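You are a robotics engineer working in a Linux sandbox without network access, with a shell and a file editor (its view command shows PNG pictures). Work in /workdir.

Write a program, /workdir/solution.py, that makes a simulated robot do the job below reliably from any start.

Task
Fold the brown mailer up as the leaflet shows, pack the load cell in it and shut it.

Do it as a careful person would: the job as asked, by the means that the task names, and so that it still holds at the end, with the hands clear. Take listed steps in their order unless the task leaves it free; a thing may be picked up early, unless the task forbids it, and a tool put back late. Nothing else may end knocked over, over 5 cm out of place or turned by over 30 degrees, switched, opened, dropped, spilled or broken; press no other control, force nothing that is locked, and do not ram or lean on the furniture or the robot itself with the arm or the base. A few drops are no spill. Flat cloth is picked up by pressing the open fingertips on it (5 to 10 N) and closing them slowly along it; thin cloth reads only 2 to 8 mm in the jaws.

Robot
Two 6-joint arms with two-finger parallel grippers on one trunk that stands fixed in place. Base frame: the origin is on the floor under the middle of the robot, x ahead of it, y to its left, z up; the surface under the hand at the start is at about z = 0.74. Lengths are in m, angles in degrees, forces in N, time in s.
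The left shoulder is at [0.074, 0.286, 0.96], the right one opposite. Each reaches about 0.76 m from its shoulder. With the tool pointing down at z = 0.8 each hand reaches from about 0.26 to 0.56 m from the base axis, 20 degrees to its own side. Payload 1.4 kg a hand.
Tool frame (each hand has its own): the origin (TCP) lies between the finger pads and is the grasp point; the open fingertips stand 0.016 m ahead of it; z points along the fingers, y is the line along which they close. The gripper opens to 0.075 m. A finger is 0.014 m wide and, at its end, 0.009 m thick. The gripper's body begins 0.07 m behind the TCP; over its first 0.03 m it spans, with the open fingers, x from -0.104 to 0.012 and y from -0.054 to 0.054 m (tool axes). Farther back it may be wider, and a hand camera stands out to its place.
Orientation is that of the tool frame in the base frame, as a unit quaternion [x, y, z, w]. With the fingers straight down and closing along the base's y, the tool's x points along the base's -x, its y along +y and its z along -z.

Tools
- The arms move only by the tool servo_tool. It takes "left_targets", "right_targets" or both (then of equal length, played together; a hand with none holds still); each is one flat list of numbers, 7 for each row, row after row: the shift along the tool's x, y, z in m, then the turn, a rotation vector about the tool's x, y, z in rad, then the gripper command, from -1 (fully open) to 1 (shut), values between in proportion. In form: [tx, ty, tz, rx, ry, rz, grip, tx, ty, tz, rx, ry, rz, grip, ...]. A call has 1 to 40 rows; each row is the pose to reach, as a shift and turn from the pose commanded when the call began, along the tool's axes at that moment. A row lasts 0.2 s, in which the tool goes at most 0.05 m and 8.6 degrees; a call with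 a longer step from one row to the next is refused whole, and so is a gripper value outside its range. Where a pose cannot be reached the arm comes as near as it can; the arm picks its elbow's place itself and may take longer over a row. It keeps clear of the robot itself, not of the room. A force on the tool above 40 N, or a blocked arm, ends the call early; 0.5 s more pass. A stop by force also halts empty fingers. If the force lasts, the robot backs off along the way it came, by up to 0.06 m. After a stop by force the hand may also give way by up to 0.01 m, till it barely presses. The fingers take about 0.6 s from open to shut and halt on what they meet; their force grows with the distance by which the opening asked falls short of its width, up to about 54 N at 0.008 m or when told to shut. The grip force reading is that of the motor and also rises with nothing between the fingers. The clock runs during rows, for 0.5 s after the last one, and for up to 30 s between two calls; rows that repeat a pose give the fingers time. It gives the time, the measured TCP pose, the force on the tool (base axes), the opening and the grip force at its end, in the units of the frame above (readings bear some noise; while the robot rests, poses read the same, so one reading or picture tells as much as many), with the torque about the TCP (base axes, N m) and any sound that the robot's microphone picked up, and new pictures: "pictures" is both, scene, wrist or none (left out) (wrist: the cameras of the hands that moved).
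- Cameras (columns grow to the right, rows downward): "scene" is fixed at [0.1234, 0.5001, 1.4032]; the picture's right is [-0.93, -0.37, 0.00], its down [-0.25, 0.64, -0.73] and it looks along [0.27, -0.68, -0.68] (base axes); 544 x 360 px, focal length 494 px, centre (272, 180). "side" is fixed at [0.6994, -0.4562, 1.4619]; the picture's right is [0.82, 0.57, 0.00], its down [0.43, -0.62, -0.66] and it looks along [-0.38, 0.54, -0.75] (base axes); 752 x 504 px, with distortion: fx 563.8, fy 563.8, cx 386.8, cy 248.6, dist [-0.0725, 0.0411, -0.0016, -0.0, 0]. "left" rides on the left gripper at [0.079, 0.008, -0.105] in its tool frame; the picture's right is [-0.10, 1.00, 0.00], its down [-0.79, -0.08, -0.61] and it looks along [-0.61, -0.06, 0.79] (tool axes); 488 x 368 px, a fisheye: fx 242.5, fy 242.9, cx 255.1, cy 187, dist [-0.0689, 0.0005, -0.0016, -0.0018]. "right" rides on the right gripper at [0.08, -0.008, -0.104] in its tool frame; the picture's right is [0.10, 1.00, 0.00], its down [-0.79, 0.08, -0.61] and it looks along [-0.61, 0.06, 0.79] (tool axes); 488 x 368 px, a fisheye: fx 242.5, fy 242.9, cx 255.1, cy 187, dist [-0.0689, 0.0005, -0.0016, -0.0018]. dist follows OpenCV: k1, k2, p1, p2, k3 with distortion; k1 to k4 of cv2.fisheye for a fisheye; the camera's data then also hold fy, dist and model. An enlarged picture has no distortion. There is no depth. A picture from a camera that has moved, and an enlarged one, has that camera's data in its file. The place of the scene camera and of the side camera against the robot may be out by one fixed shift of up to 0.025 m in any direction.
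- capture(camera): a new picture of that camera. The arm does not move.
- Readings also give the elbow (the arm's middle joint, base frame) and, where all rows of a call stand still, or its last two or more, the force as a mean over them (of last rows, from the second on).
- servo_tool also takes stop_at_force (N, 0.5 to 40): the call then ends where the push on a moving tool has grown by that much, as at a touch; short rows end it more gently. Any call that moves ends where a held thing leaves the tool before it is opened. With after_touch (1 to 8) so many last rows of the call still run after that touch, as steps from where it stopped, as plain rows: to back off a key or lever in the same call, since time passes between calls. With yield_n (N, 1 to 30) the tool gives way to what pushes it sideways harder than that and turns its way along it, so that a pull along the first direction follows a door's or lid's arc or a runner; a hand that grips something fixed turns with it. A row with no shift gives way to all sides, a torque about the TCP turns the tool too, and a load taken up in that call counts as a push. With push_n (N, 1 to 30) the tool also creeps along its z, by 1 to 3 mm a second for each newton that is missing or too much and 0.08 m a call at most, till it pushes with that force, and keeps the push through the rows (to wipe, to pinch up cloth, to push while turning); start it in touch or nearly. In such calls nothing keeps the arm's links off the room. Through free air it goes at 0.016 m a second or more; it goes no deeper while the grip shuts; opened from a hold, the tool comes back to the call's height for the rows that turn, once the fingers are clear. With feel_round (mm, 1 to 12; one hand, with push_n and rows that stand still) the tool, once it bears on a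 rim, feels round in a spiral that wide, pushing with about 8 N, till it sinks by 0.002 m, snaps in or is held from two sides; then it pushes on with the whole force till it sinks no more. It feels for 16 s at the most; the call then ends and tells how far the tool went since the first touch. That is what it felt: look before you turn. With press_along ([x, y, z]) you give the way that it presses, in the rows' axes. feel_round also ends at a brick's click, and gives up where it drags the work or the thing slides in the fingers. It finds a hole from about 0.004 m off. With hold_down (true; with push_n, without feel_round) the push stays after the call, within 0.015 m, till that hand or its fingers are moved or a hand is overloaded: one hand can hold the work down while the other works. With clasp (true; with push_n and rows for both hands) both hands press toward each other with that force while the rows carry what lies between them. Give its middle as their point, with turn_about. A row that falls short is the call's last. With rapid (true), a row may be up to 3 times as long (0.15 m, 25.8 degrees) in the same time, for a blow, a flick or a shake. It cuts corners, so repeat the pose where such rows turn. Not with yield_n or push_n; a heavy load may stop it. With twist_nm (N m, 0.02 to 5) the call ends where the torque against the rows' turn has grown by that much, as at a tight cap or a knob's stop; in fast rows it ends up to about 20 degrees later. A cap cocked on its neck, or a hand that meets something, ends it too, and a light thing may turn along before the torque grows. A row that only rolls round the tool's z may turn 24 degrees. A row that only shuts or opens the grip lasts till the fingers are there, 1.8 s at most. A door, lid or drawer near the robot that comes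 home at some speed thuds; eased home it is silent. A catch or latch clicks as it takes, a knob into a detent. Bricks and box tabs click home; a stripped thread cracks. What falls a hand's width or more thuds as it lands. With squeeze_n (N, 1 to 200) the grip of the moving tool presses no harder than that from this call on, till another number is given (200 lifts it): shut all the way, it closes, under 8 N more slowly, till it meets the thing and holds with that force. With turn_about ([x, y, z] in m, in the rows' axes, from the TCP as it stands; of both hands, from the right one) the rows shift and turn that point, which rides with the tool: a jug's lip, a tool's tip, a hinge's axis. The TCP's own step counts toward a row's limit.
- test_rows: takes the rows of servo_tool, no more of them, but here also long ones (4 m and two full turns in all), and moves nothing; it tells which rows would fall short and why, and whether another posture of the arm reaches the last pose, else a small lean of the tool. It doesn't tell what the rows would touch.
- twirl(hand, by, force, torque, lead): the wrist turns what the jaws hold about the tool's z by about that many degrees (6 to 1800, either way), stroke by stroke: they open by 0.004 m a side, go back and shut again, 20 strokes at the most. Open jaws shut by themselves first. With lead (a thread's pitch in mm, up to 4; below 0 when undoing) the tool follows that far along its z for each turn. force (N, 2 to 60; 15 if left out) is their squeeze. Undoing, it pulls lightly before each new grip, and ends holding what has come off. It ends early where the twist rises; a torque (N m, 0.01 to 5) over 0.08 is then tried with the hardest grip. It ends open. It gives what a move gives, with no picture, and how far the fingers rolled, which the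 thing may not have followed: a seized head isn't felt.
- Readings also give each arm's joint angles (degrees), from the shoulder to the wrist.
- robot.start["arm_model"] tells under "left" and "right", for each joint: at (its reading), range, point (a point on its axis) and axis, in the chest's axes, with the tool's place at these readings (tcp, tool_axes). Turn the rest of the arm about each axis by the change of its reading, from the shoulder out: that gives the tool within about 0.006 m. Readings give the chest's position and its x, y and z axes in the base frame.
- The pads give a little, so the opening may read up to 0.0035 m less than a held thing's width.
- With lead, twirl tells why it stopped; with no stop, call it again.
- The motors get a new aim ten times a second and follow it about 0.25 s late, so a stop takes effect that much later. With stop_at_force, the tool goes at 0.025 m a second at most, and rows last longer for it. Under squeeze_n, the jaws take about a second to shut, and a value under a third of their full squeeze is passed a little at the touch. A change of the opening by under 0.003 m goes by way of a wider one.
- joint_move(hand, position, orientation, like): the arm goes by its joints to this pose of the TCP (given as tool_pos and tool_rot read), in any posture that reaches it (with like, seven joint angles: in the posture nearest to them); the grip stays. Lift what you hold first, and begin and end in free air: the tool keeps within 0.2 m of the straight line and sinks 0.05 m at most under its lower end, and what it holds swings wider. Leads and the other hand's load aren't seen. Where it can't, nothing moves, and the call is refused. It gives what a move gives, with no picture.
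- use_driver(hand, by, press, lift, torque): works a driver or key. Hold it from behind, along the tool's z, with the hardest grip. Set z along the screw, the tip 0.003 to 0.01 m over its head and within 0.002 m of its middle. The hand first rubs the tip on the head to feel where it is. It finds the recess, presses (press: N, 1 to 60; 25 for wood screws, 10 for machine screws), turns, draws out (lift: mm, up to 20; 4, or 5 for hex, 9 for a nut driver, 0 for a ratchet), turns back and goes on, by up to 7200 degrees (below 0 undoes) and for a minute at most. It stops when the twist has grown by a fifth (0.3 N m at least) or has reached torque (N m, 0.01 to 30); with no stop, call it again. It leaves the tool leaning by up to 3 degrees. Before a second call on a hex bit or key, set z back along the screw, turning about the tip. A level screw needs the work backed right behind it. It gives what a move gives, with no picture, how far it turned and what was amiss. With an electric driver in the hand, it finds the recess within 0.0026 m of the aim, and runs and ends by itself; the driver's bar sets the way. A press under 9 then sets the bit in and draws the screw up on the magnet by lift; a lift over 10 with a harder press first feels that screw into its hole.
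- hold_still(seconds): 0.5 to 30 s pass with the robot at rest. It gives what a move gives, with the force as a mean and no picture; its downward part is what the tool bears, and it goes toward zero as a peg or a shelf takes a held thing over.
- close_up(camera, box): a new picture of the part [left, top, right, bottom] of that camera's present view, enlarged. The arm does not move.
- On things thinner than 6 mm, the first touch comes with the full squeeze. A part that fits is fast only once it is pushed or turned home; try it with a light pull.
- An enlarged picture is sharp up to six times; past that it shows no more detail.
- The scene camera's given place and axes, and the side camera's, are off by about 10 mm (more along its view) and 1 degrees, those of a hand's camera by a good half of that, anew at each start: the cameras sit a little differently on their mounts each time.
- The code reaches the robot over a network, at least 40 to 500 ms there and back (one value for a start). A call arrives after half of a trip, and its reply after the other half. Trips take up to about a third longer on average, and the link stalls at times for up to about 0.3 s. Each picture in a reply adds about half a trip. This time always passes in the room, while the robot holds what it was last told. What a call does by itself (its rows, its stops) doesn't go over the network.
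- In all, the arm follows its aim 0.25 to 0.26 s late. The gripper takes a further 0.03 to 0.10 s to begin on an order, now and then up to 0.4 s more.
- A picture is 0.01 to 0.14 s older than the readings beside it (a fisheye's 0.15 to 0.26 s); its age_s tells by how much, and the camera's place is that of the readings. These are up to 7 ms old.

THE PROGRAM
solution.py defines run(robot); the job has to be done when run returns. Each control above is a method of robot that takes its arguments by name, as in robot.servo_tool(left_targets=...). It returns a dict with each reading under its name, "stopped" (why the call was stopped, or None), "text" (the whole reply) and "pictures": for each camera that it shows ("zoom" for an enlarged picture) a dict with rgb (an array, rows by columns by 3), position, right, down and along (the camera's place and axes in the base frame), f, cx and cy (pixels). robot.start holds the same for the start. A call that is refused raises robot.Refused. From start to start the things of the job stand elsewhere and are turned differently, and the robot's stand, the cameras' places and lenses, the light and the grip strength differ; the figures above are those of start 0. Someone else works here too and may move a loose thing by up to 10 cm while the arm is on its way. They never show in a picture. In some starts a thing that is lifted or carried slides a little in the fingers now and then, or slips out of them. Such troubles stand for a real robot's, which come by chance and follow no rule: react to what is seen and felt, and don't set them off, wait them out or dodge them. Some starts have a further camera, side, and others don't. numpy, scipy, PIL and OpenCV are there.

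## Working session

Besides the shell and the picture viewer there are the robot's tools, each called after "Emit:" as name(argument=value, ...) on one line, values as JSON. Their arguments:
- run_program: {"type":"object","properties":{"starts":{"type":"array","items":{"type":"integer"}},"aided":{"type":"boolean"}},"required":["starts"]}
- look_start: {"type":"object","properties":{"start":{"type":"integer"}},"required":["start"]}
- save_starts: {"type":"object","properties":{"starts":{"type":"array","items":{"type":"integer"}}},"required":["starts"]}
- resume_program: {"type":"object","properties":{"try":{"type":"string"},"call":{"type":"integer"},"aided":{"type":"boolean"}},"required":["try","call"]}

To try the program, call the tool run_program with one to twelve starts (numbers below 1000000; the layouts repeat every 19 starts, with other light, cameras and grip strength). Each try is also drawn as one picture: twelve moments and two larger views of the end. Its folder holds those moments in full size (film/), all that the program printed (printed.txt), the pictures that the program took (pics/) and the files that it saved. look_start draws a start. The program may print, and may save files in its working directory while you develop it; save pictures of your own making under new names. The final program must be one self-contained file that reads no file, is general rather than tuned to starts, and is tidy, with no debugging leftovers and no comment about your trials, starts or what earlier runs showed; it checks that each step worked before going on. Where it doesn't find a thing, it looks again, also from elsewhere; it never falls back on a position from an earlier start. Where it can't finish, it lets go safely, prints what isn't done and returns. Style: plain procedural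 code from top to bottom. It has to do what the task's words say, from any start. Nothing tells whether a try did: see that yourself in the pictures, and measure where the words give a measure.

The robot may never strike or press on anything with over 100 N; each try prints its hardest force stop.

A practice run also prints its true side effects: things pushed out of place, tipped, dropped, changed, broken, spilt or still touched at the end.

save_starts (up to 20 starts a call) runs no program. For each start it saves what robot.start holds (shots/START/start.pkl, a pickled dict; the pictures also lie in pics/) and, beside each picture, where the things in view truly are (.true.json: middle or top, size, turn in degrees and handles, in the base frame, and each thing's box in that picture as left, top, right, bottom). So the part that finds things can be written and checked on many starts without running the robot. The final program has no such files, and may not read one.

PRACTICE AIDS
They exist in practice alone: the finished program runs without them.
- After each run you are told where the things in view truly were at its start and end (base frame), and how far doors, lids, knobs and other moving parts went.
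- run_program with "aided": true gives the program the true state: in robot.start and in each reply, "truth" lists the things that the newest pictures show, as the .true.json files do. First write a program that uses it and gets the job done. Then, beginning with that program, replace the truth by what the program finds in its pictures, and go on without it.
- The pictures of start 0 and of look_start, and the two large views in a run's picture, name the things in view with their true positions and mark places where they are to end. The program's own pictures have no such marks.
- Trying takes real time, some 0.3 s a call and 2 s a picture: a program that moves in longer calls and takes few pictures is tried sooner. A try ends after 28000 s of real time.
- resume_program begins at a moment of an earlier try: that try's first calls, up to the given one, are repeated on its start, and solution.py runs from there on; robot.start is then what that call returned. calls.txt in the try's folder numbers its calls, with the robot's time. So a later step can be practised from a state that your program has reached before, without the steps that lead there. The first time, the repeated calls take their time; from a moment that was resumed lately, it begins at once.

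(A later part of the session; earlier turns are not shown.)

```bash
cd /workdir/dev; for f in s5 s6 s7 e16 e17 e18 e19 e20 lib dry mk over; do echo "#### $f"; cat $f.py; done; grep -n "def main" -A30 ../runs/032*/solution.py | tail -32
```

```text
#### s5
def wall_hold(h,a=90,gap=0,f=3,x=31,tilt=48,v=-80):
    s=SIDE[h];return pinch('front',s*x,v,{'front':a},90+s*tilt,-s,gap,(0,0,-f))
def ear_keys(h,wall,ang,to=155):
    s=SIDE[h];name=wall[0]+'ear'+TAG[h];A=lambda a:{**ang,name:a};L=lambda c,az,by:lean(mirrored(s,c),mirrored(s,az),by)
    if wall=='front':
        return [touch(name,s*99,-63,A(0),L(-20,-10,46),12)]+[touch(name,s*99,-63,A(a),L(-20,-10,46),f=1.5) for a in np.linspace(10,to,9)]
    R=lambda a:L(np.interp(a,[0,50],[-75,-90]),np.interp(a,[10,60],[0,-60]),45)
    return [touch(name,s*99,68,A(0),R(0),18)]+[touch(name,s*99,68,A(a),R(a),f=1.5) for a in np.linspace(10,to,9)]
def fold_ear(h,wall):
    ks=ear_keys(h,wall,tang());s=SIDE[h]
    do(h,shift(ks[0],(s*50,0,60)),shift(ks[0],(s*30,0,8)),ks[0])
    do(h,*ks[1:],step=.012,hold=6);see(wall+' ear',h,ks[-1]['pt'])
    do(h,*[free(k) for k in ks[-1:3:-2]],shift(free(ks[4]),(s*40,0,40)));see('  rest',h)
def let_go(h,k):
    k=free(k);do(h,k,hold=1);k={**k,'gap':22};do(h,k,squeeze_n=200);do(h,back_off(k,25),shift(back_off(k,50),(0,0,40)))
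def handover(h):
    o=other(h);k=wall_hold(h,88,0,0);w=shift(k,(0,-3,0),gap=30)
    do(h,shift(back_off(w,50),(0,0,50)),shift(back_off(w,20),(0,0,15)),hold=1);do(h,w,step=.008,hold=1)
    do(h,k,squeeze_n=45,hold=1);see('both %.1f'%opening(h),h);assert opening(h)>1
    let_go(o,S['held']);S['held']={**wall_hold(h),'M':S['M']};do(h,S['held']);see('handed',h,move=True)
def side_pinch(h,out,gap,z=14,f=0,x=76,y=1,front=38):
    s=SIDE[h];return key((s*x,y,z),side_R(s,out,front),(0,s*np.sign(side_R(s,0,front)[0,1])*gap/2,17.5),gap,(0,0,-f))
def pull_back(h,b,l=0,off=0,f=0):
    s=SIDE[h];R=lean(mirrored(s,0),mirrored(s,-15),60);sg=np.sign(R[1,1])
    p,n=on("flap",s*42,200,{'back':b,'lid':l},-1.4-off);return key(p,R,(0,sg*37,17.5),74,f*n,{'back':b,'lid':l})
def go_under(h,hold):
    o=other(h);s=SIDE[h];ks=roll_keys(h,{**tang(),'front':76});R=ks[0]['R'];pt=corner(R,[0,0,-1])
    do(h,key((s*215,-8,80),R,pt),key((s*205,-8,4),R,pt))
    do(o,hold,{**hold,'M':tilted(s,8)},hold=1);see("tilted",h)
    do(h,key((s*166,-8,4),R,pt))
    play({o:path(o,[command(o,hold)],.01),h:path(h,[command(h,ks[0])],.01)})
    return ks
def take_front(h,a,v=-80):
    k={**wall_hold(h,a,0,0,v=v),'R':wall_hold(h,max(a+6,65))['R']};w={**k,'gap':30}
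    do(h,shift(back_off(w,50),(0,0,50)),shift(back_off(w,20),(0,0,15)),hold=1);do(h,w,step=.008,hold=1)
    do(h,k,squeeze_n=45,hold=1);see('took %.1f'%opening(h),h)
    S['held']={**wall_hold(h,91,v=v),'M':S['M']};do(h,S['held'],step=.008,turn=4,hold=2);see('up',h)
def tuck_side(h,ks):
    P=lambda *a,**k:side_pinch(h,*a,**k)
    do(h,*ks[4:9],step=.008,hold=1);see('over',h)
    do(h,P(28,46,13,2,front=32,y=-3),P(15,42,13,2,front=35,y=-1),P(5,38,14,1),step=.008,turn=4,hold=2);see('down %.1f'%opening(h),h)
    do(h,P(0,13,14,0,76),step=.004,hold=1);do(h,P(0,0,14,0,69.7),hold=1,squeeze_n=10);see('shut %.1f'%opening(h),h)
def seat(h):
    s=SIDE[h];p=where(h);p[0]=s*69.7
    P=lambda out,f=0:key(p,side_R(s,out,38),END,0,(0,0,-f))
    do(h,P(0,5),step=.01,hold=1,squeeze_n=12)
    for a in (7,10,13):
        r=do(h,P(-a,5),turn=2,hold=2);see('rolled %d %.1f'%(a,opening(h)),h)
        if 'heard' in r: break
    do(h,P(0,3),turn=3,hold=1);return P(0,3)
def off_side(h):
    k=side_pinch(h,0,0,14,0,69.7);do(h,k,hold=1);k=side_pinch(h,0,26,14,0,82.7);do(h,k,squeeze_n=200);do(h,shift(k,(0,-10,50)),step=.015);do(h,shift(k,(SIDE[h]*40,-30,100)))
#### s6
def unit(v): return np.array(v,float)/np.linalg.norm(v)
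def hinge(name,ang,along):
    """Point on the hinge of a lid panel, the way the unbent panel points and the way it folds."""
    P=frames({**ang,name:0})[name];_,pt,ax,_=PANELS[name]
    p=(pt[0],along) if ax[0]==0 else (along,pt[1])
    return apply(P,mm(*p,0))*1000,P[:3,:3]@np.cross([*ax,0],[0,0,-1]),P[:3,2]
def jaws(e,n,toward,tilt):
    """Fingers pointing against e and closing along n, leant (camera first) by tilt to the side toward."""
    t=np.cross(e,n);t*=np.sign(t@toward)
    z=-(e*np.cos(np.radians(tilt))+t*np.sin(np.radians(tilt)));return z,t
def wing_R(h,ang):
    tilt=38 if h=='left' else 20
    s=SIDE[h];K,e,n=hinge('wing'+TAG[h],ang,0);up=np.cross(e,n);up*=np.sign(up[2])
    z=-(e*np.cos(np.radians(tilt))+up*np.sin(np.radians(tilt)));x=-(up+z*np.sin(np.radians(tilt)));x=unit(x)
    return np.stack([x,np.cross(z,x),z],1)
def curl(name,ang,along,R,steps,r=30):
    K,e,n=hinge(name,ang,along);side=np.sign(R[:,1]@n);ks=[]
    for a,gap,off,f in steps:
        c,s=np.cos(np.radians(a)),np.sin(np.radians(a));m=c*n-s*e;d=R.T@m
        pt=(7*np.tanh(8*d[0]),side*(gap/2+3.75+3.75*np.tanh(8*d[1]*side)),17.5)
        ks.append(key(K+r*(c*e+s*n)-(1.4+off)*m,R,pt,gap,f*m,{**ang,name:a}))
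    return ks
CURL=[(0,0,12,0),(10,0,0,1),(30,10,0,2),(50,30,0,2),(70,44,0,2),(90,44,0,2),(110,40,0,2),(130,32,0,2)]
def clamp(name,ang,along,R,gap,depth=22,back=0,F=(0,0,0),a=170):
    K,e,n=hinge(name,ang,along);side=np.sign(R[:,1]@n)
    return key(K-depth*e-(1.4+back)*n,R,(0,-side*gap/2,17.5),gap,F,{**ang,name:a})
def flat_hold(h,ang,gap=0,f=0):
    R=wing_R(h,ang);K,e,n=hinge('wing'+TAG[h],ang,130);return key(K-18*e,R,END,gap,(0,0,-f),dict(ang))
def cell_key(p,R,gap): return key(p,R,(0,0,2),gap)
#### s7
def lid_state():
    t=tang();return {**{n+s:90 for n in('bear','fear','outer','top','inner') for s in 'LR'},'front':t['front'],'back':t['back'],'lid':t['lid']}
CURL=[(0,0,12,0),(10,0,0,1),(30,10,0,2.5),(50,30,0,3),(70,44,0,3),(90,44,0,3),(110,42,0,3),(130,38,0,3)]
def fold_wing(h,A,sq=50):
    s=SIDE[h];n='wing'+TAG[h];R=wing_R(h,A);ks=curl(n,A,136,R,CURL)
    do(h,shift(ks[0],(s*45,0,40)),shift(ks[0],(s*30,0,5)),hold=1);do(h,ks[0],step=.01)
    do(h,*ks[1:4],step=.01,hold=1);see('50',h);do(h,*ks[4:6],step=.01,hold=1);see('90',h);do(h,*ks[6:],step=.01,hold=1);see('130',h)
    k=clamp(n,A,134,R,20,30,F=(-s*2,0,0));do(h,k,step=.008,hold=1);see('150',h)
    k=clamp(n,A,134,R,0,30,-2.8);do(h,k,squeeze_n=sq,hold=2);see('clamped %.1f'%opening(h),h)
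    return k
def off_wing(h,A):
    n='wing'+TAG[h];R=wing_R(h,A);do(h,clamp(n,A,134,R,52,30,4),squeeze_n=200,hold=1);k=clamp(n,A,136,R,52,-40,4);do(h,k,step=.012);see('off',h)
    do(h,shift(k,(SIDE[h]*30,0,50)))

def enter(h,k):
    C,g=command(h,k);resync(h,C)
def flap_R(t): return rx(t)@lean(180,180,30)
def vee(A,t,r=28,f=1.5,open_by=0):
    """Fingers astride lid and flap: front finger on the flap, rear finger on the lid."""
    R=flap_R(t);K,e,n=hinge('flap',A,-5);a=np.radians(A['flap']);m=np.cos(a)*n-np.sin(a)*e
    P=K+r*(np.cos(a)*e+np.sin(a)*n)-1.4*m;side=np.sign(R[:,1]@n)
    cr=np.array([7*np.tanh(8*(R.T@n)[0]),0,0]);cf=np.array([7*np.tanh(8*(R.T@m)[0]),0,0])
    gap=-((K-1.4*n-P-R@(cr-cf))@n)/abs(R[:,1]@n)
    rear=P+R@(cr-cf)-side*gap*R[:,1];gap+=open_by
    return key(rear,R,cr+[0,-side*gap/2,17.5],gap,f*n,dict(A))
def flap_pinch(A,a,gap=0,r=10,tilt=30,F=(0,0,0)):
    B={**A,'flap':a};P=frames(B)['flap'];R=rx(A['back']+A['lid']+a-90)@lean(180,180,tilt)
    return key(apply(P,mm(-5,177.6+r,0))*1000,R,END,gap,F,B)
def wrench(h,pt=END):
    q=ik(h,reading(h))[0];tau=STIFF*np.radians(ik(h,S['cmd'][h])[0]-q);T=fk(h,q)
    Jw=np.array([Rot.from_matrix(fk(h,q+np.eye(6)[k]*1e-3)[:3,:3]@T[:3,:3].T).as_rotvec() for k in range(6)]).T/np.radians(1e-3)
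    w=np.linalg.solve(np.r_[jac(h,q,pt),Jw].T,tau);R=S['M'][:3,:3].T;return R@w[:3],R@w[3:]*100
def lid_press(A,t,gap,f,v=152):
    R=flap_R(t);P,n=on('lid',-5,v,A);side=np.sign(R[1,1]);d=R.T@n
    return key(P,R,(7*np.tanh(8*d[0]),side*(gap/2+3.75+3.75*np.tanh(8*d[1]*side)),17.5),gap,f*n,dict(A))
#### e16
def main():
    S['held']={**wall_hold('right',x=35,tilt=45,v=-74),'M':S['M']};retruth()
    fold_ear('left','back');fold_ear('left','front')
    handover('left')
    fold_ear('right','back');fold_ear('right','front');mark('ears')
    ks=go_under('right',wall_hold('left',87))
    do('right',*ks[1:4],step=.015,hold=1);do('left',S['held'],hold=1)
    do('right',ks[4],hold=2);see('outer up','right',move=True)
    do('right',*[free(k) for k in ks[3:1:-1]],back_off(ks[2],40),shift(back_off(ks[2],40),(0,0,60)));see('outer rest','right')
    handover('right');mark('hand3')
    h='left';ks=go_under(h,wall_hold('right',87))
    do(h,*ks[1:4],step=.015,hold=1);do('right',S['held'],hold=1);see('up',h,move=True)
    do(h,*ks[4:9],step=.008,hold=1);see('over',h);mark('over')
    P=lambda *a,**k:side_pinch(h,*a,**k)
    do(h,P(28,46,13,2,front=32,y=-3),P(15,42,13,2,front=35,y=-1),P(5,38,14,1),step=.008,turn=4,hold=2);see('down %.1f'%opening(h),h)
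    do(h,P(0,13,14,0,76),step=.004,hold=1);do(h,P(0,0,14,0,69.7),hold=1,squeeze_n=8);see('shut %.1f'%opening(h),h);mark('shut')
    let_go('right',S['held']);see('free','right')
    b=tang()['back'];k=pull_back('right',b,0,10);do('right',shift(k,(80,0,20)),k)
    for b,l in ((65,0),(75,0),(83,0),(90,4),(90,12)):
        do('right',pull_back('right',b,l,f=1),step=.008,hold=1);see(str(b),'right')
    mark('pulled')
#### e17
def main():
    S['only']='outerL topL innerL front back outerR topR innerR fearR bearR'.split()
    retruth();let_go('right',S['held']);do('right',key((170,-40,140),side_R(1,40,20)));off_side('left');see('free','left',move=True);take_front('left',tang()['front'],-83)
    h='right';A=tang();ks=roll_keys(h,A);k=touch('innerR',162,-6,{**A,'topR':1,'innerR':1},ks[1]['R'],14)
    do(h,shift(k,(40,0,90)),shift(k,(40,0,10)),k);do(h,*ks[2:4],step=.015)
    tuck_side(h,ks);seat(h);off_side(h);let_go('left',S['held']);see('tray','left',move=True);mark('tray');park('left');park('right');snap('scene',.15);snap('side',.15)
#### e18
def lid_state():
    t=tang();return {**{n+s:90 for n in('bear','fear','outer','top','inner') for s in 'LR'},'front':t['front'],'back':t['back'],'lid':t['lid']}
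CURL=[(0,0,12,0),(10,0,0,1),(30,10,0,2.5),(50,30,0,3),(70,44,0,3),(90,44,0,3),(110,42,0,3),(130,38,0,3)]
def fold_wing(h,A,sq=50):
    s=SIDE[h];n='wing'+TAG[h];R=wing_R(h,A);ks=curl(n,A,136,R,CURL)
    do(h,shift(ks[0],(s*45,0,40)),shift(ks[0],(s*30,0,5)),hold=1);do(h,ks[0],step=.01)
    do(h,*ks[1:4],step=.01,hold=1);see('50',h);do(h,*ks[4:6],step=.01,hold=1);see('90',h);do(h,*ks[6:],step=.01,hold=1);see('130',h)
    k=clamp(n,A,134,R,20,30,F=(-s*2,0,0));do(h,k,step=.008,hold=1);see('150',h)
    k=clamp(n,A,134,R,0,30,-2.8);do(h,k,squeeze_n=sq,hold=2);see('clamped %.1f'%opening(h),h)
    return k
def off_wing(h,A):
    n='wing'+TAG[h];R=wing_R(h,A);do(h,clamp(n,A,134,R,52,30,4),squeeze_n=200,hold=1);k=clamp(n,A,136,R,52,-40,4);do(h,k,step=.012);see('off',h)
    do(h,shift(k,(SIDE[h]*30,0,50)))
def main():
    S['only']='front back lid flap wingL wingR'.split();retruth()
    A=lid_state();k=flat_hold('left',A,36);do('left',shift(k,(-90,0,50)),shift(k,(-70,0,10)),hold=1);do('left',k,step=.01,hold=1)
    do('left',flat_hold('left',A),squeeze_n=45,hold=1);do('left',flat_hold('left',A,0,5));see('holding %.1f'%opening(h:='left'),'left')
    kR=fold_wing('right',A)
    do('left',flat_hold('left',A),hold=1);do('left',k,squeeze_n=200);do('left',shift(k,(-85,0,10)),step=.015)
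    do('right',{**kR,'F':np.array([0,1,-7.])});mark('wingR')
    fold_wing('left',A,15);off_wing('left',A);mark('wingL')
    R=rx(10)@lean(180,180,30);ks=curl('flap',A,-5,R,[(0,0,12,0),(10,0,0,1.5),(30,10,0,3.5),(50,30,0,4.5),(70,46,0,4.5),(90,46,0,4.5),(110,44,0,4.5),(125,40,0,4.5)],32)
    do(h,shift(ks[0],(-70,0,50)),shift(ks[0],(0,0,40)),hold=1);do(h,ks[0],step=.01)
    do(h,*ks[1:4],step=.01,hold=1);see('50',h);do(h,*ks[4:6],step=.01,hold=1);see('90',h);do(h,*ks[6:],step=.01,hold=1);see('130',h);mark('flap')
#### e19
def main():
    S['only']='front back lid flap wingL wingR'.split();retruth();h='left'
    A=lid_state();H=lambda F:clamp('wingR',A,134,wing_R('right',A),0,30,-2.8,F=F)
    P=lambda *a,**k:flap_pinch(A,*a,tilt=38,**k);k=P(0,36)
    enter(h,shift(k,(-100,0,15)));do(h,shift(k,(-70,0,12)),hold=1);do(h,k,step=.01,hold=1);do(h,P(0),squeeze_n=50,hold=1);see('pinch %.1f'%opening(h),h)
    for a in (10,20,30,45,60,75):
        do(h,P(a),turn=5,hold=1);see('%d %.1f'%(a,opening(h)),h);say('   ',*wrench(h))
    mark('bent')
    do(h,P(55),P(40),turn=5,hold=1);see('40',h);say('   ',*wrench(h));k=P(40,36);do(h,k,squeeze_n=200);do(h,back_off(k,50),step=.015);see('rest',h)
    a=max(tang()['flap'],25)
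    ks=[curl('flap',A,-5,flap_R(t),[s],34)[0] for *s,t in ((a,0,12,0,20),(a+8,10,0,3,20),(55,30,0,5.5,15),(70,44,0,6,10),(90,44,0,6,8),(105,42,0,6,5))]
    do(h,shift(back_off(k,50),(0,0,20)),shift(ks[0],(0,0,25)),ks[0],hold=1)
    for k in ks[1:]:
        do2([k],[H((0,-.6*k['F'][1],-7))],step=.01,hold=1);see('%d'%(k['ang']['flap']),h,k['pt']);say('   ',k['p'],*wrench(h,k['pt']))
    V=lambda l,b,t,r,**k:vee({**A,'lid':l,'flap':b},t,r,**k)
    assert tang()['flap']>80 or __name__=='dry'
    do2([V(A['lid'],108,0,26,f=0)],[H((0,0,-7))],step=.008,turn=4,hold=2,squeeze_n=30);see('vee %.1f'%opening(h),h);mark('vee')
    do('right',H((0,0,0)),hold=1);off_wing('right',A);see('wing',h,move=True);mark('offR')
    for a in ((20,112,0,26),(35,115,0,26),(50,115,5,26),(65,115,10,24),(75,112,15,22)):
        do(h,V(*a),step=.008,turn=4,hold=1);see('%d %.1f'%(a[0],opening(h)),h)
    mark('in');snap('scene',.12);snap('side',.12)
#### e20
def main():
    S['only']='front back lid flap wingL wingR'.split();retruth();h='left'
    A={**lid_state(),'back':90,'lid':92,'flap':88}
    def P(gap,f,fy=0,t=12):
        R=flap_R(t);return key((-28,2,48.5),R,(7*np.tanh(-8*R[2,0]),np.sign(R[1,1])*gap/2,17.5),gap,(0,fy,-f))
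    do(h,shift(P(72,0),(0,0,25)),hold=1);do(h,P(72,0),P(72,8),step=.008,hold=1);see('on',h)
    for g in (56,50,46,42):
        do(h,P(g,8,2),hold=1,squeeze_n=14);see('%d %.1f'%(g,opening(h)),h)
    note(ROBOT.hold_still(seconds=5));see('held',h)
    do(h,P(66,6),squeeze_n=200,hold=1);see('open',h)
    k=P(66,0);do(h,k,shift(k,(0,0,15)),shift(k,(-30,0,50)),step=.008,hold=1);see('off',h)
    for i in range(3): note(ROBOT.hold_still(seconds=20));see('later',h)
    mark('off')
#### lib
import os
os.chdir('/workdir/dev')
for f in 'base kin vis fit cal mov geo key'.split(): exec(open('/workdir/dev/'+f+'.py').read())
from functools import lru_cache
@lru_cache(None)
def hand_pts(gap):
    c,hf=hand_boxes(gap);return box_points(c,hf,0.005),box_points(c,hf,0.012),c,hf
def gaps(h,k,other=None,ang=None,skip=(),tip=8):
    """clearances (mm); points within tip mm of the finger ends are ignored against panels in skip"""
    M=S['M'] if k['M'] is None else k['M'];T=world(k);L,Lc,c,hf=hand_pts(round(k['gap']));P=apply(T,L);F=stack(k['ang'] or ang or {});out={}
    out['reach']=ik(h,T)[1]
    balls,r=arm_balls(h,T);D=(np.array([[0,0,.86]]),np.array([[.207,.41,.025]]))
    out['deck']=1000*min(box_dist(P,*D).min(),box_dist(balls,*D).min()-r)
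    body=L[:,2]<0.0175-tip/1000
    out['table']=1000*(P[L[:,2]<-.02,2].min()-.74);out['tipz']=1000*(P[:,2].min()-.74)
    Q=apply(np.linalg.inv(M),P)
    for i,n in enumerate(NAMES):
        l=apply(np.linalg.inv(F[i]),Q[body] if n in skip else Q);uv=np.clip(np.round((l[:,:2]*1000+[200,150])*2),0,799).astype(int)
        out[n]=1000*(np.hypot(DIST[i][uv[:,1],uv[:,0]],l[:,2]).min()-HALF)
    if other:
        o=HANDS[h=='left'];U=world(other);_,Oc,oc,ohf=hand_pts(round(other['gap']));ob,_=arm_balls(o,U)
        A=np.linalg.inv(U)@T;B=np.linalg.inv(A)
        out['hands']=1000*min(box_dist(apply(A,Lc),oc,ohf).min(),box_dist(apply(B,Oc),c,hf).min(),box_dist(apply(np.linalg.inv(U),balls),oc,ohf).min()-r,box_dist(apply(np.linalg.inv(T),ob),c,hf).min()-r,np.linalg.norm(balls[:,None]-ob,axis=2).min()-2*r)
    return out
def low_(g,lim=20): return ' '.join(f'{n}={v:.0f}' for n,v in sorted(g.items(),key=lambda x:x[1]) if v<lim)
def table(h,keys,other=None,ang=None,skip=(),lim=20):
    for i,k in enumerate(keys): print(' ',i,k['p'],low_(gaps(h,k,other,ang,skip),lim))
def render(items,ang,name='/workdir/pics/a.png',views=((-90,20),(0,10),(-90,89)),scale=1.3,M=None):
    """items: list of keys (mailer frame)"""
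    ims=[]
    for az,el in views:
        d=np.array([np.cos(np.radians(el))*np.cos(np.radians(az)),np.cos(np.radians(el))*np.sin(np.radians(az)),np.sin(np.radians(el))]);r=np.cross([0,0,1],d);r/=np.linalg.norm(r);u=np.cross(d,r)
        im=np.full((460,520,3),255,np.uint8);px=lambda X:np.c_[260+scale*1000*X@r,300-scale*1000*X@u].astype(np.int32)
        for n,F in frames(ang).items(): cv2.polylines(im,[px(apply(F,np.c_[np.array(PANELS[n][3])/1000,np.zeros(len(PANELS[n][3]))]))],True,(30,90,160),1,cv2.LINE_AA)
        for k,col in zip(items,[(200,0,0),(0,140,0),(0,0,220),(120,120,120)]*5):
            T=np.linalg.inv(S['M'])@world(k)
            for c,hf in zip(*hand_boxes(k['gap'])):
                X=apply(T,c+hf*np.array([[a,b,e] for a in(-1,1) for b in(-1,1) for e in(-1,1)]));cv2.polylines(im,[cv2.convexHull(px(X))],True,col,1,cv2.LINE_AA)
        ims.append(im)
    cv2.imwrite(name,np.hstack(ims))
#### dry
import os,sys
os.makedirs('/tmp/dry',exist_ok=True);os.chdir('/tmp/dry');open('out.txt','w').close()
G={'__name__':'dry'};exec(compile(open('/workdir/solution.py').read(),'solution.py','exec'),G)
np=G['np'];S=G['S'];Rot=G['Rot']
class Fake:
    def r(s,new={}):
        r=dict(S['last']);r['stopped']=None;r.pop('truth',None)
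        for h in G['HANDS']:
            T=new.get(h,S['cmd'][h]);r[h+'_tool_pos']=T[:3,3];r[h+'_tool_rot']=Rot.from_matrix(T[:3,:3]).as_quat()
        r['pictures']={};return r
    def servo_tool(s,**k):
        new={}
        for h in G['HANDS']:
            if h+'_targets' in k:
                for row in np.reshape(k[h+'_targets'],(-1,7)):
                    new[h]=S['cmd'][h]@G['pose'](row[:3],G['rv'](row[3:6]));q,m=G['ik'](h,new[h])
                    if m<0.3: G['say']('DRY row out of reach',h,q,S['n']);break
        o={h:(new.get(h,S['cmd'][h]),S['grip'][h]) for h in G['HANDS']};c=G['clear'](o,S['M'])
        bad={n:v for n,v in c.items() if '_' not in n and v<8 and 'reach' not in n}
        if bad: G['say']('DRY',S['n'],bad)
        return s.r(new)
    def hold_still(s,**k): return s.r()
    def joint_move(s,hand,position,orientation,**k): return s.r({hand:G['pose'](position,Rot.from_quat(orientation).as_matrix())})
G['zoom']=G['peek']=G['retruth']=G['snap']=G['relook']=G['capture']=G['state']=lambda *a,**k:None
G['run'](Fake());print(open('out.txt').read())
#### mk
import sys,pickle,base64,glob,os
os.chdir('/workdir/dev')
libs=[l for l in 'base kin vis fit cal mov geo key'.split() if os.path.exists(l+'.py')]
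s=''.join(open(f+'.py').read() for f in libs+sys.argv[1].split('+'))
if len(sys.argv)>2:
    d=glob.glob(f'/workdir/runs/{int(sys.argv[2]):03d}_*')[0]
    st=pickle.load(open(d+'/marks.pkl','rb'))[sys.argv[3]]
    s=s.replace('STATE=None','STATE=%r'%base64.b64encode(pickle.dumps(st)).decode())
    print('resume',os.path.basename(d),'call',st['n'])
open('/workdir/solution.py','w').write(s)
#### over
# over.py RUN call,call,... : believed model drawn on the wrist pictures
import sys,glob
exec(open('/workdir/dev/lib.py').read())
d=glob.glob(f'/workdir/runs/{int(sys.argv[1]):03d}_*')[0];S.update(pickle.load(open(d+'/marks.pkl','rb'))['end'])
LOG=pickle.load(open(d+'/log.pkl','rb'));want=[int(x) for x in sys.argv[2].split(',')] if len(sys.argv)>2 else None;ims=[];S['truth']={}
for n,r,c,b in LOG:
    if 'left_tool_pos' in r:S['last']=r
    for t in r.get('truth',[]) or []:S['truth'][t['name']]=t
    for h,p in (r.get('pictures') or {}).items():
        if h in HANDS and 'brown mailer' in S['truth']:
            if want is None: print(n,h,end='; ')
            elif n in want:
                M=flat(.4024,.0348,-74.24)@np.linalg.inv(flat(.4,.043,-73))@mailer();A=tang();A.setdefault('back',64)
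                im=draw(p,np.linalg.inv(true_pose(h)@S['X'][h])@M,A,2)[:,130:880];cv2.putText(im,str(n)+h,(5,20),0,.7,(0,255,255),2);ims.append(im)
if ims: cv2.imwrite('/workdir/pics/a.png',np.hstack(ims))

536:def main():
537-    retruth();H=lean(180,-90,40);k=press(0,-22,H,20)
538-    up,down,over=back_keys()
539-    for part in (up[:2],up[2:4],up[4:6],up[6:],down[:3],down[3:5],down[5:],over[:3],over[3:]):
540-        do('left',*part,step=.015,hold=1,pictures='wrist');state(part[-1]['p'],'left',part[-1]['pt'])
541-    note(ROBOT.hold_still(seconds=10))
542-    do('left',*[shift(k,0,F=np.zeros(3)) for k in over[::-1]],back_off(over[0],110))
543-    do('right',shift(k,0,F=np.zeros(3)),back_off(k,90),pictures='both');retruth();state('back done');mark('back')
```

```bash
cd /workdir; for r in 023 024 025 026 027 028 029 030 031 033 051 052 055 061 062; do echo "### $r"; awk '/^def main/{p=1} p' runs/${r}_*/solution.py | cut -c1-330; done 2>/dev/null | head -120
```

```text
### 023
def main():
    h='left'
    for ws in ((50,47,44,41,39),(46,46,42,39,39),(44,44,44,40,40)):
        stroke(h,22,40,ws=ws)
        if tang()['front']>3: break
    mark('s1')
### 024
def main():
    h='left';x=22
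    stroke2(h,x,17)
    def off(th):
        go(h,(wall_pose(h,x,th,7,(0,0,-2)),1),(wall_pose(h,x,th-22,10),grip_for(8)),(wall_pose(h,x,th-22,14),grip_for(50)),step=.02,hold=2,pictures='wrist');rep(h,'   off')
    off(100)
    for th,wait in ((100,0),(100,8),(110,0),(115,0),(115,0),(120,0),(125,0)):
        now=tang()['front'];relook(h)
        go(h,wall_pose(h,x,now,9));go(h,(S['cmd'][h],1),squeeze_n=30)
        go(h,*[wall_pose(h,x,a,9,(0,0,-6)) for a in np.linspace(now,th,5)],hold=2+5*wait,pictures='wrist');rep(h,(th,wait))
        off(th)
    note(ROBOT.hold_still(seconds=20));capture(h);rep(h);mark('front')
### 025
def main():
    h='left';x=22
    stroke2(h,x,17);mark('s2')
    def off(th):
        go(h,(wall_pose(h,x,th-10,22,(0,0,-2)),1),(wall_pose(h,x,th-25,22),1),(wall_pose(h,x,th-25,23),grip_for(40)),step=.02,hold=2,pictures='wrist');rep(h,'   off')
    now=tang()['front'];relook(h)
    go(h,(wall_pose(h,x,now,70,lean=now+10),grip_for(24)),wall_pose(h,x,now,22,lean=now+10))
    for th,wait in ((90,0),(90,0),(90,8),(100,0),(110,0),(115,0),(120,0),(125,0)):
        now=tang()['front'];relook(h)
        go(h,wall_pose(h,x,now,22,lean=max(now,55)));go(h,(S['cmd'][h],1),squeeze_n=40)
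        go(h,*[wall_pose(h,x,a,22,(0,0,-6*min(1,i))) for i,a in enumerate(np.linspace(max(now,55),th,6))],hold=2+5*wait,pictures='wrist');rep(h,(th,wait))
        off(th)
        if th==115: mark('front')
    note(ROBOT.hold_still(seconds=20));capture(h);rep(h)
### 026
def main():
    h='left';x=22
    crush(h,x,17,135);mark('c1')
    for tg,lam,wait in ((150,30,0),(160,25,0),(160,25,25),(170,15,0),(176,10,0)):
        crush(h,x,tang()['front'],tg,lam,wait=wait);mark('c%d_%d'%(tg,wait))
    note(ROBOT.hold_still(seconds=30));capture(h);rep(h)
### 027
def main():
    S.pop('bias',None);S['bias']=np.zeros(3);retruth()
    carry('left',(.40,.06,0));peek('carried');mark('carried')
    do('left',key((0,60,130),lean(180,90,20)))
    back_op()
### 028
def main():
    S.pop('bias',None);S['bias']=np.zeros(3);retruth()
    carry('left',(.40,.06,0));peek('carried');mark('carried')
    do('left',key((0,60,130),lean(180,90,20)))
    back_op()
### 029
def main():
    retruth();h='right'
    do('left',key((0,60,130),lean(180,90,20)))
    U=lean(180,-90,15);p,_=on('front',20,-84,{'front':46},1.4)
    do(h,key(p+[0,0,40],U),key(p+[0,0,6],U))
    for a in (40,30,20,10,0,-10,-20):
        p,_=on('front',20,-84,{'front':a},1.4)
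        do(h,key(p,U,corner(U,[0,0,-1])),step=.01,hold=1,pictures='wrist');state(a,h)
    snap('side',.25)
    do(h,key(p+[0,0,90],U),hold=1,pictures='wrist');retruth();state('off')
    k=press(0,20,lean(180,90,35),14)
    do('left',shift(k,(0,0,30),F=np.zeros(3)));do('left',shift(k,0,F=np.zeros(3)),k,step=.008,hold=1)
    a=tang()['front'];R=lean(180,-90,55);k=touch('front',20,-84,{'front':a},R,6)
    do(h,shift(k,(0,-25,30)),shift(k,(0,-25,0)),k)
    for a in (35,45,55,70,85,100,115,130,145,160,175,190,205,175,160,145,130,115,100,85,70,55):
        do(h,touch('front',20,-84,{'front':a},R),step=.01,hold=1,pictures='wrist')
        pt=corner(R,on('front',0,0,tang())[1]);p=where(h,pt);F=force(h,pt)
        say(a,'%.0f'%tang()['front'],p,F,'M %.0f'%((p[2]-1.4)*F[1]-(p[1]+44)*F[2]))
### 030
def main():
    retruth()
    do('left',key((0,60,130),lean(180,90,20)))
    back_op()
### 031
def main():
    retruth();H=lean(180,-90,40);k=press(0,-22,H,20)
    ks=back_keys()
    for part in (ks[:3],ks[3:7],ks[7:]):
        do('left',*part,step=.015,hold=1,pictures='both');state(part[-1]['ang'],'left')
    note(ROBOT.hold_still(seconds=10))
    do('left',*[shift(k,0,F=np.zeros(3)) for k in ks[:5:-1]],back_off(ks[6],50))
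    do('right',shift(k,0,F=np.zeros(3)),back_off(k,90),pictures='both');retruth();state('back done');mark('back')
### 033
def main():
    retruth();park('left')
    carry('right',(.39,.07,-62),x=22,side=1);see('carried','right',move=True);mark('II')
    do('right',key((60,-60,120),lean(-90,-60,30)))
    take_wall('right');move_held('right',wall_hold('right'),(.43,.09,-90));see('moved','right',move=True);mark('heldR')
    fold_ear('left','front');fold_ear('left','back');park('left');drop_wall('right');park('right')
    take_wall('left')
    fold_ear('right','front');fold_ear('right','back');mark('ears');snap('scene',.2)
### 051
def main():
    S['only']='outerL topL innerL front back outerR topR innerR'.split()
    h='left';retruth()
    k=pull_back('right',80,0,10);do('right',k,step=.01);do('right',shift(k,(80,0,20)));see('free','right',move=True)
    take_front('right',tang()['front']);mark('ready')
    s=SIDE[h];p=where(h);p[0]=s*69.7
    P=lambda out,f=0:key(p,side_R(s,out,38),END,0,(0,0,-f))
    for f in (4,8,12,16,20):
        do(h,P(0,f),step=.01,hold=2);see('pressed %d %.1f'%(f,opening(h)),h)
    do(h,P(0,2),step=.01,hold=2);see('eased',h);mark('oneside')
### 052
def main():
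    S['only']='outerL topL innerL front back outerR topR innerR'.split()
    h='left';retruth()
    s=SIDE[h];p=where(h);p[0]=s*69.7
    P=lambda out,f=0:key(p,side_R(s,out,38),END,0,(0,0,-f))
    do(h,P(0,5),step=.01,hold=2,squeeze_n=12)
    for a in (4,8,12,16):
        do(h,P(-a,5),turn=2,hold=2);see('rolled %d %.1f'%(a,opening(h)),h)
    do(h,P(0,2),turn=3,hold=2);see('eased',h);mark('oneside')
### 055
def main():
    S['only']='front back lid flap wingL wingR'.split();retruth();h='right'
```

```bash
cd /workdir; cat sheet.py; ls shots shots/0 shots/0/pics; python3 - <<'E'
import pickle
d=pickle.load(open('shots/3/start.pkl','rb'))
print(d.keys())
for k,p in d['pictures'].items(): print(k,{a:(b if a!='rgb' else b.shape) for a,b in p.items()})
E
cat shots/0/pics/*scene.true.json | head -c 2500
```

```text
import cv2,glob,numpy as np,sys,os
# usage: sheet.py out cols width files...
out,cols,w=sys.argv[1],int(sys.argv[2]),int(sys.argv[3]); fs=sys.argv[4:]
ims=[]
h=None
for f in fs:
    im=cv2.imread(f)
    if h is None: h=int(im.shape[0]*w/im.shape[1])
    im=cv2.resize(im,(w,h),interpolation=cv2.INTER_AREA)
    g=float(os.environ.get('G',0.75)); im=(255*(im/255.)**g).astype(np.uint8)
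    cv2.putText(im,os.path.basename(f)[:-4],(4,16),0,0.5,(0,255,255),1); ims.append(im)
while len(ims)%cols: ims.append(np.zeros_like(ims[0]))
cv2.imwrite(out,np.vstack([np.hstack(ims[i:i+cols]) for i in range(0,len(ims),cols)]))
shots:
0
1
10
11
12
13
14
15
16
17
18
2
3
4
5
6
7
8
9

shots/0:
pics
start.pkl

shots/0/pics:
000_left.json
000_left.png
000_left.true.json
000_right.json
000_right.png
000_right.true.json
000_scene.json
000_scene.png
000_scene.true.json
000_side.json
000_side.png
000_side.true.json
dict_keys(['stopped', 'text', 'clock', 'left_tool_pos', 'left_tool_rot', 'left_wrist_force', 'left_ft_torque', 'left_opening', 'left_grip_force', 'left_joint angles', 'left_elbow', 'right_tool_pos', 'right_tool_rot', 'right_wrist_force', 'right_ft_torque', 'right_opening', 'right_grip_force', 'right_joint angles', 'right_elbow', 'chest position', 'chest axes', 'pictures', 'arm_model'])
scene {'position': array([0.5099, 0.6689, 1.3566]), 'right': array([-0.9794,  0.2021,  0.    ]), 'down': array([ 0.1285,  0.6228, -0.7717]), 'along': array([-0.156 , -0.7558, -0.636 ]), 'f': 423.1, 'cx': 272.0, 'cy': 180.0, 'age_s': 0.113, 'rgb': (360, 544, 3)}
right {'position': array([ 0.185 , -0.0816,  1.1187]), 'right': array([-0.0979,  0.9952,  0.0043]), 'down': array([0.7793, 0.074 , 0.6222]), 'along': array([ 0.6189,  0.0643, -0.7829]), 'f': 242.5, 'cx': 255.1, 'cy': 187.0, 'fy': 242.9, 'dist': array([-0.0689,  0.0005, -0.0016, -0.0018]), 'model': 'fisheye', 'age_s': 0.208, 'rgb': (368, 488, 3)}
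left {'position': array([0.2604, 0.2116, 1.0556]), 'right': array([0.0997, 0.995 , 0.0065]), 'down': array([ 0.7995, -0.084 ,  0.5948]), 'along': array([ 0.5924, -0.0542, -0.8038]), 'f': 242.5, 'cx': 255.1, 'cy': 187.0, 'fy': 242.9, 'dist': array([-0.0689,  0.0005, -0.0016, -0.0018]), 'model': 'fisheye', 'age_s': 0.199, 'rgb': (368, 488, 3)}
side {'position': array([0.1895, 0.0098, 1.6428]), 'right': array([ 0.2179, -0.976 ,  0.    ]), 'down': array([-0.9449, -0.211 , -0.2502]), 'along': array([ 0.2441,  0.0545, -0.9682]), 'f': 546.6, 'cx': 386.8, 'cy': 248.6, 'fy': 546.6, 'dist': array([-0.0725,  0.0411, -0.0016, -0.    ,  0.    ]), 'model': 'radial', 'age_s': 0.111, 'rgb': (504, 752, 3)}
{"time_s": 0.0, "things": [{"name": "brown mailer", "centre": [0.294, -0.034, 0.741], "size": [0.146, 0.088, 0.003], "yaw": -102.0, "tilt": 0, "foot_top_z": [0.74, 0.743], "box": [251, 187, 339, 260]}, {"name": "load cell", "centre": [0.368, -0.214, 0.758], "size": [0.052, 0.06, 0.036], "yaw": 69.0, "tilt": 0, "foot_top_z": [0.74, 0.776], "box": [295, 137, 305, 156]}, {"name": "brown mailer inside", "top": [0.298, -0.035, 0.743], "size": [0.102, 0.061], "yaw": -102.0}, {"name": "brown mailer right inner wall", "centre": [0.262, -0.183, 0.741], "handles": [[0.258, -0.199, 0.741]], "moves": "turns", "axis": [-0.98, 0.21, 0.0], "pivot": [0.267, -0.16, 0.741], "now": -0.0, "shut_open": [90.0, 0.0], "box": [314, 158, 361, 188]}, {"name": "brown mailer left front ear", "centre": [0.247, 0.067, 0.741], "handles": [[0.254, 0.079, 0.741]], "moves": "turns", "axis": [0.98, -0.21, 0.0], "pivot": [0.241, 0.049, 0.741], "now": -0.0, "shut_open": [90.0, 0.0], "box": [286, 260, 321, 286]}, {"name": "red cable nut", "centre": [0.385, -0.477, 0.897], "size": [0.03, 0.03, 0.017], "yaw": -90.0, "tilt": 0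, "foot_top_z": [0.888, 0.905]}, {"name": "brown mailer left outer wall", "centre": [0.315, 0.062, 0.741], "moves": "turns", "axis": [0.98, -0.21, 0.0], "pivot": [0.31, 0.038, 0.741], "now": -0.0, "shut_open": [90.0, 0.0], "box": [233, 237, 296, 282]}, {"name": "cable bushing", "centre": [0.385, -0.477, 0.881], "size": [0.022, 0.022, 0.014], "yaw": -90.0, "tilt": 0, "foot_top_z": [0.874, 0.888]}, {"name": "brown mailer left wall top", "centre": [0.321, 0.089, 0.741], "moves": "turns", "axis": [0.98, -0.21, 0.0], "pivot": [0.32, 0.086, 0.741], "now": -0.0, "shut_open": [90.0, 0.0], "box": [234, 257, 277, 283]}, {"name": "brown mailer right wall top", "centre": [0.267, -0.157, 0.741], "moves": "turns", "axis": [-0.98, 0.21, 0.0], "pivot": [0.268, -0.153, 0.741], "now": -0.0, "shut_open": [90.0, 0.0], "box": [313, 170, 351, 189]}, {"name": "blue head plate", "centre": [0.385, -0.477, 0.869], "size": [0.057, 0.057, 0.012], "yaw": -90.0, "tilt": 0, "foot_top_z": [0.862, 0.875]}, {"name": "brown mailer front wall", "centre": [0.227, -0.019, 0.741], "moves": "turns", "axis": [0.21, 0.98, 0.0], "pivot": [0.251, -0.025, 0.741], "now": 0.0, "shut_open": [90.0, 0.0], "box": [297, 207, 362, 274]}, {"name": "brown mailer left inner wall", "centre": [0.326, 0.116, 0.741], "handles": [[0.33, 0.132, 0.741]], "moves": "turns", "axis": [0.98, -0.21, 0.0], "pivot": [0.321, 0.092, 0.741], "now":
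```

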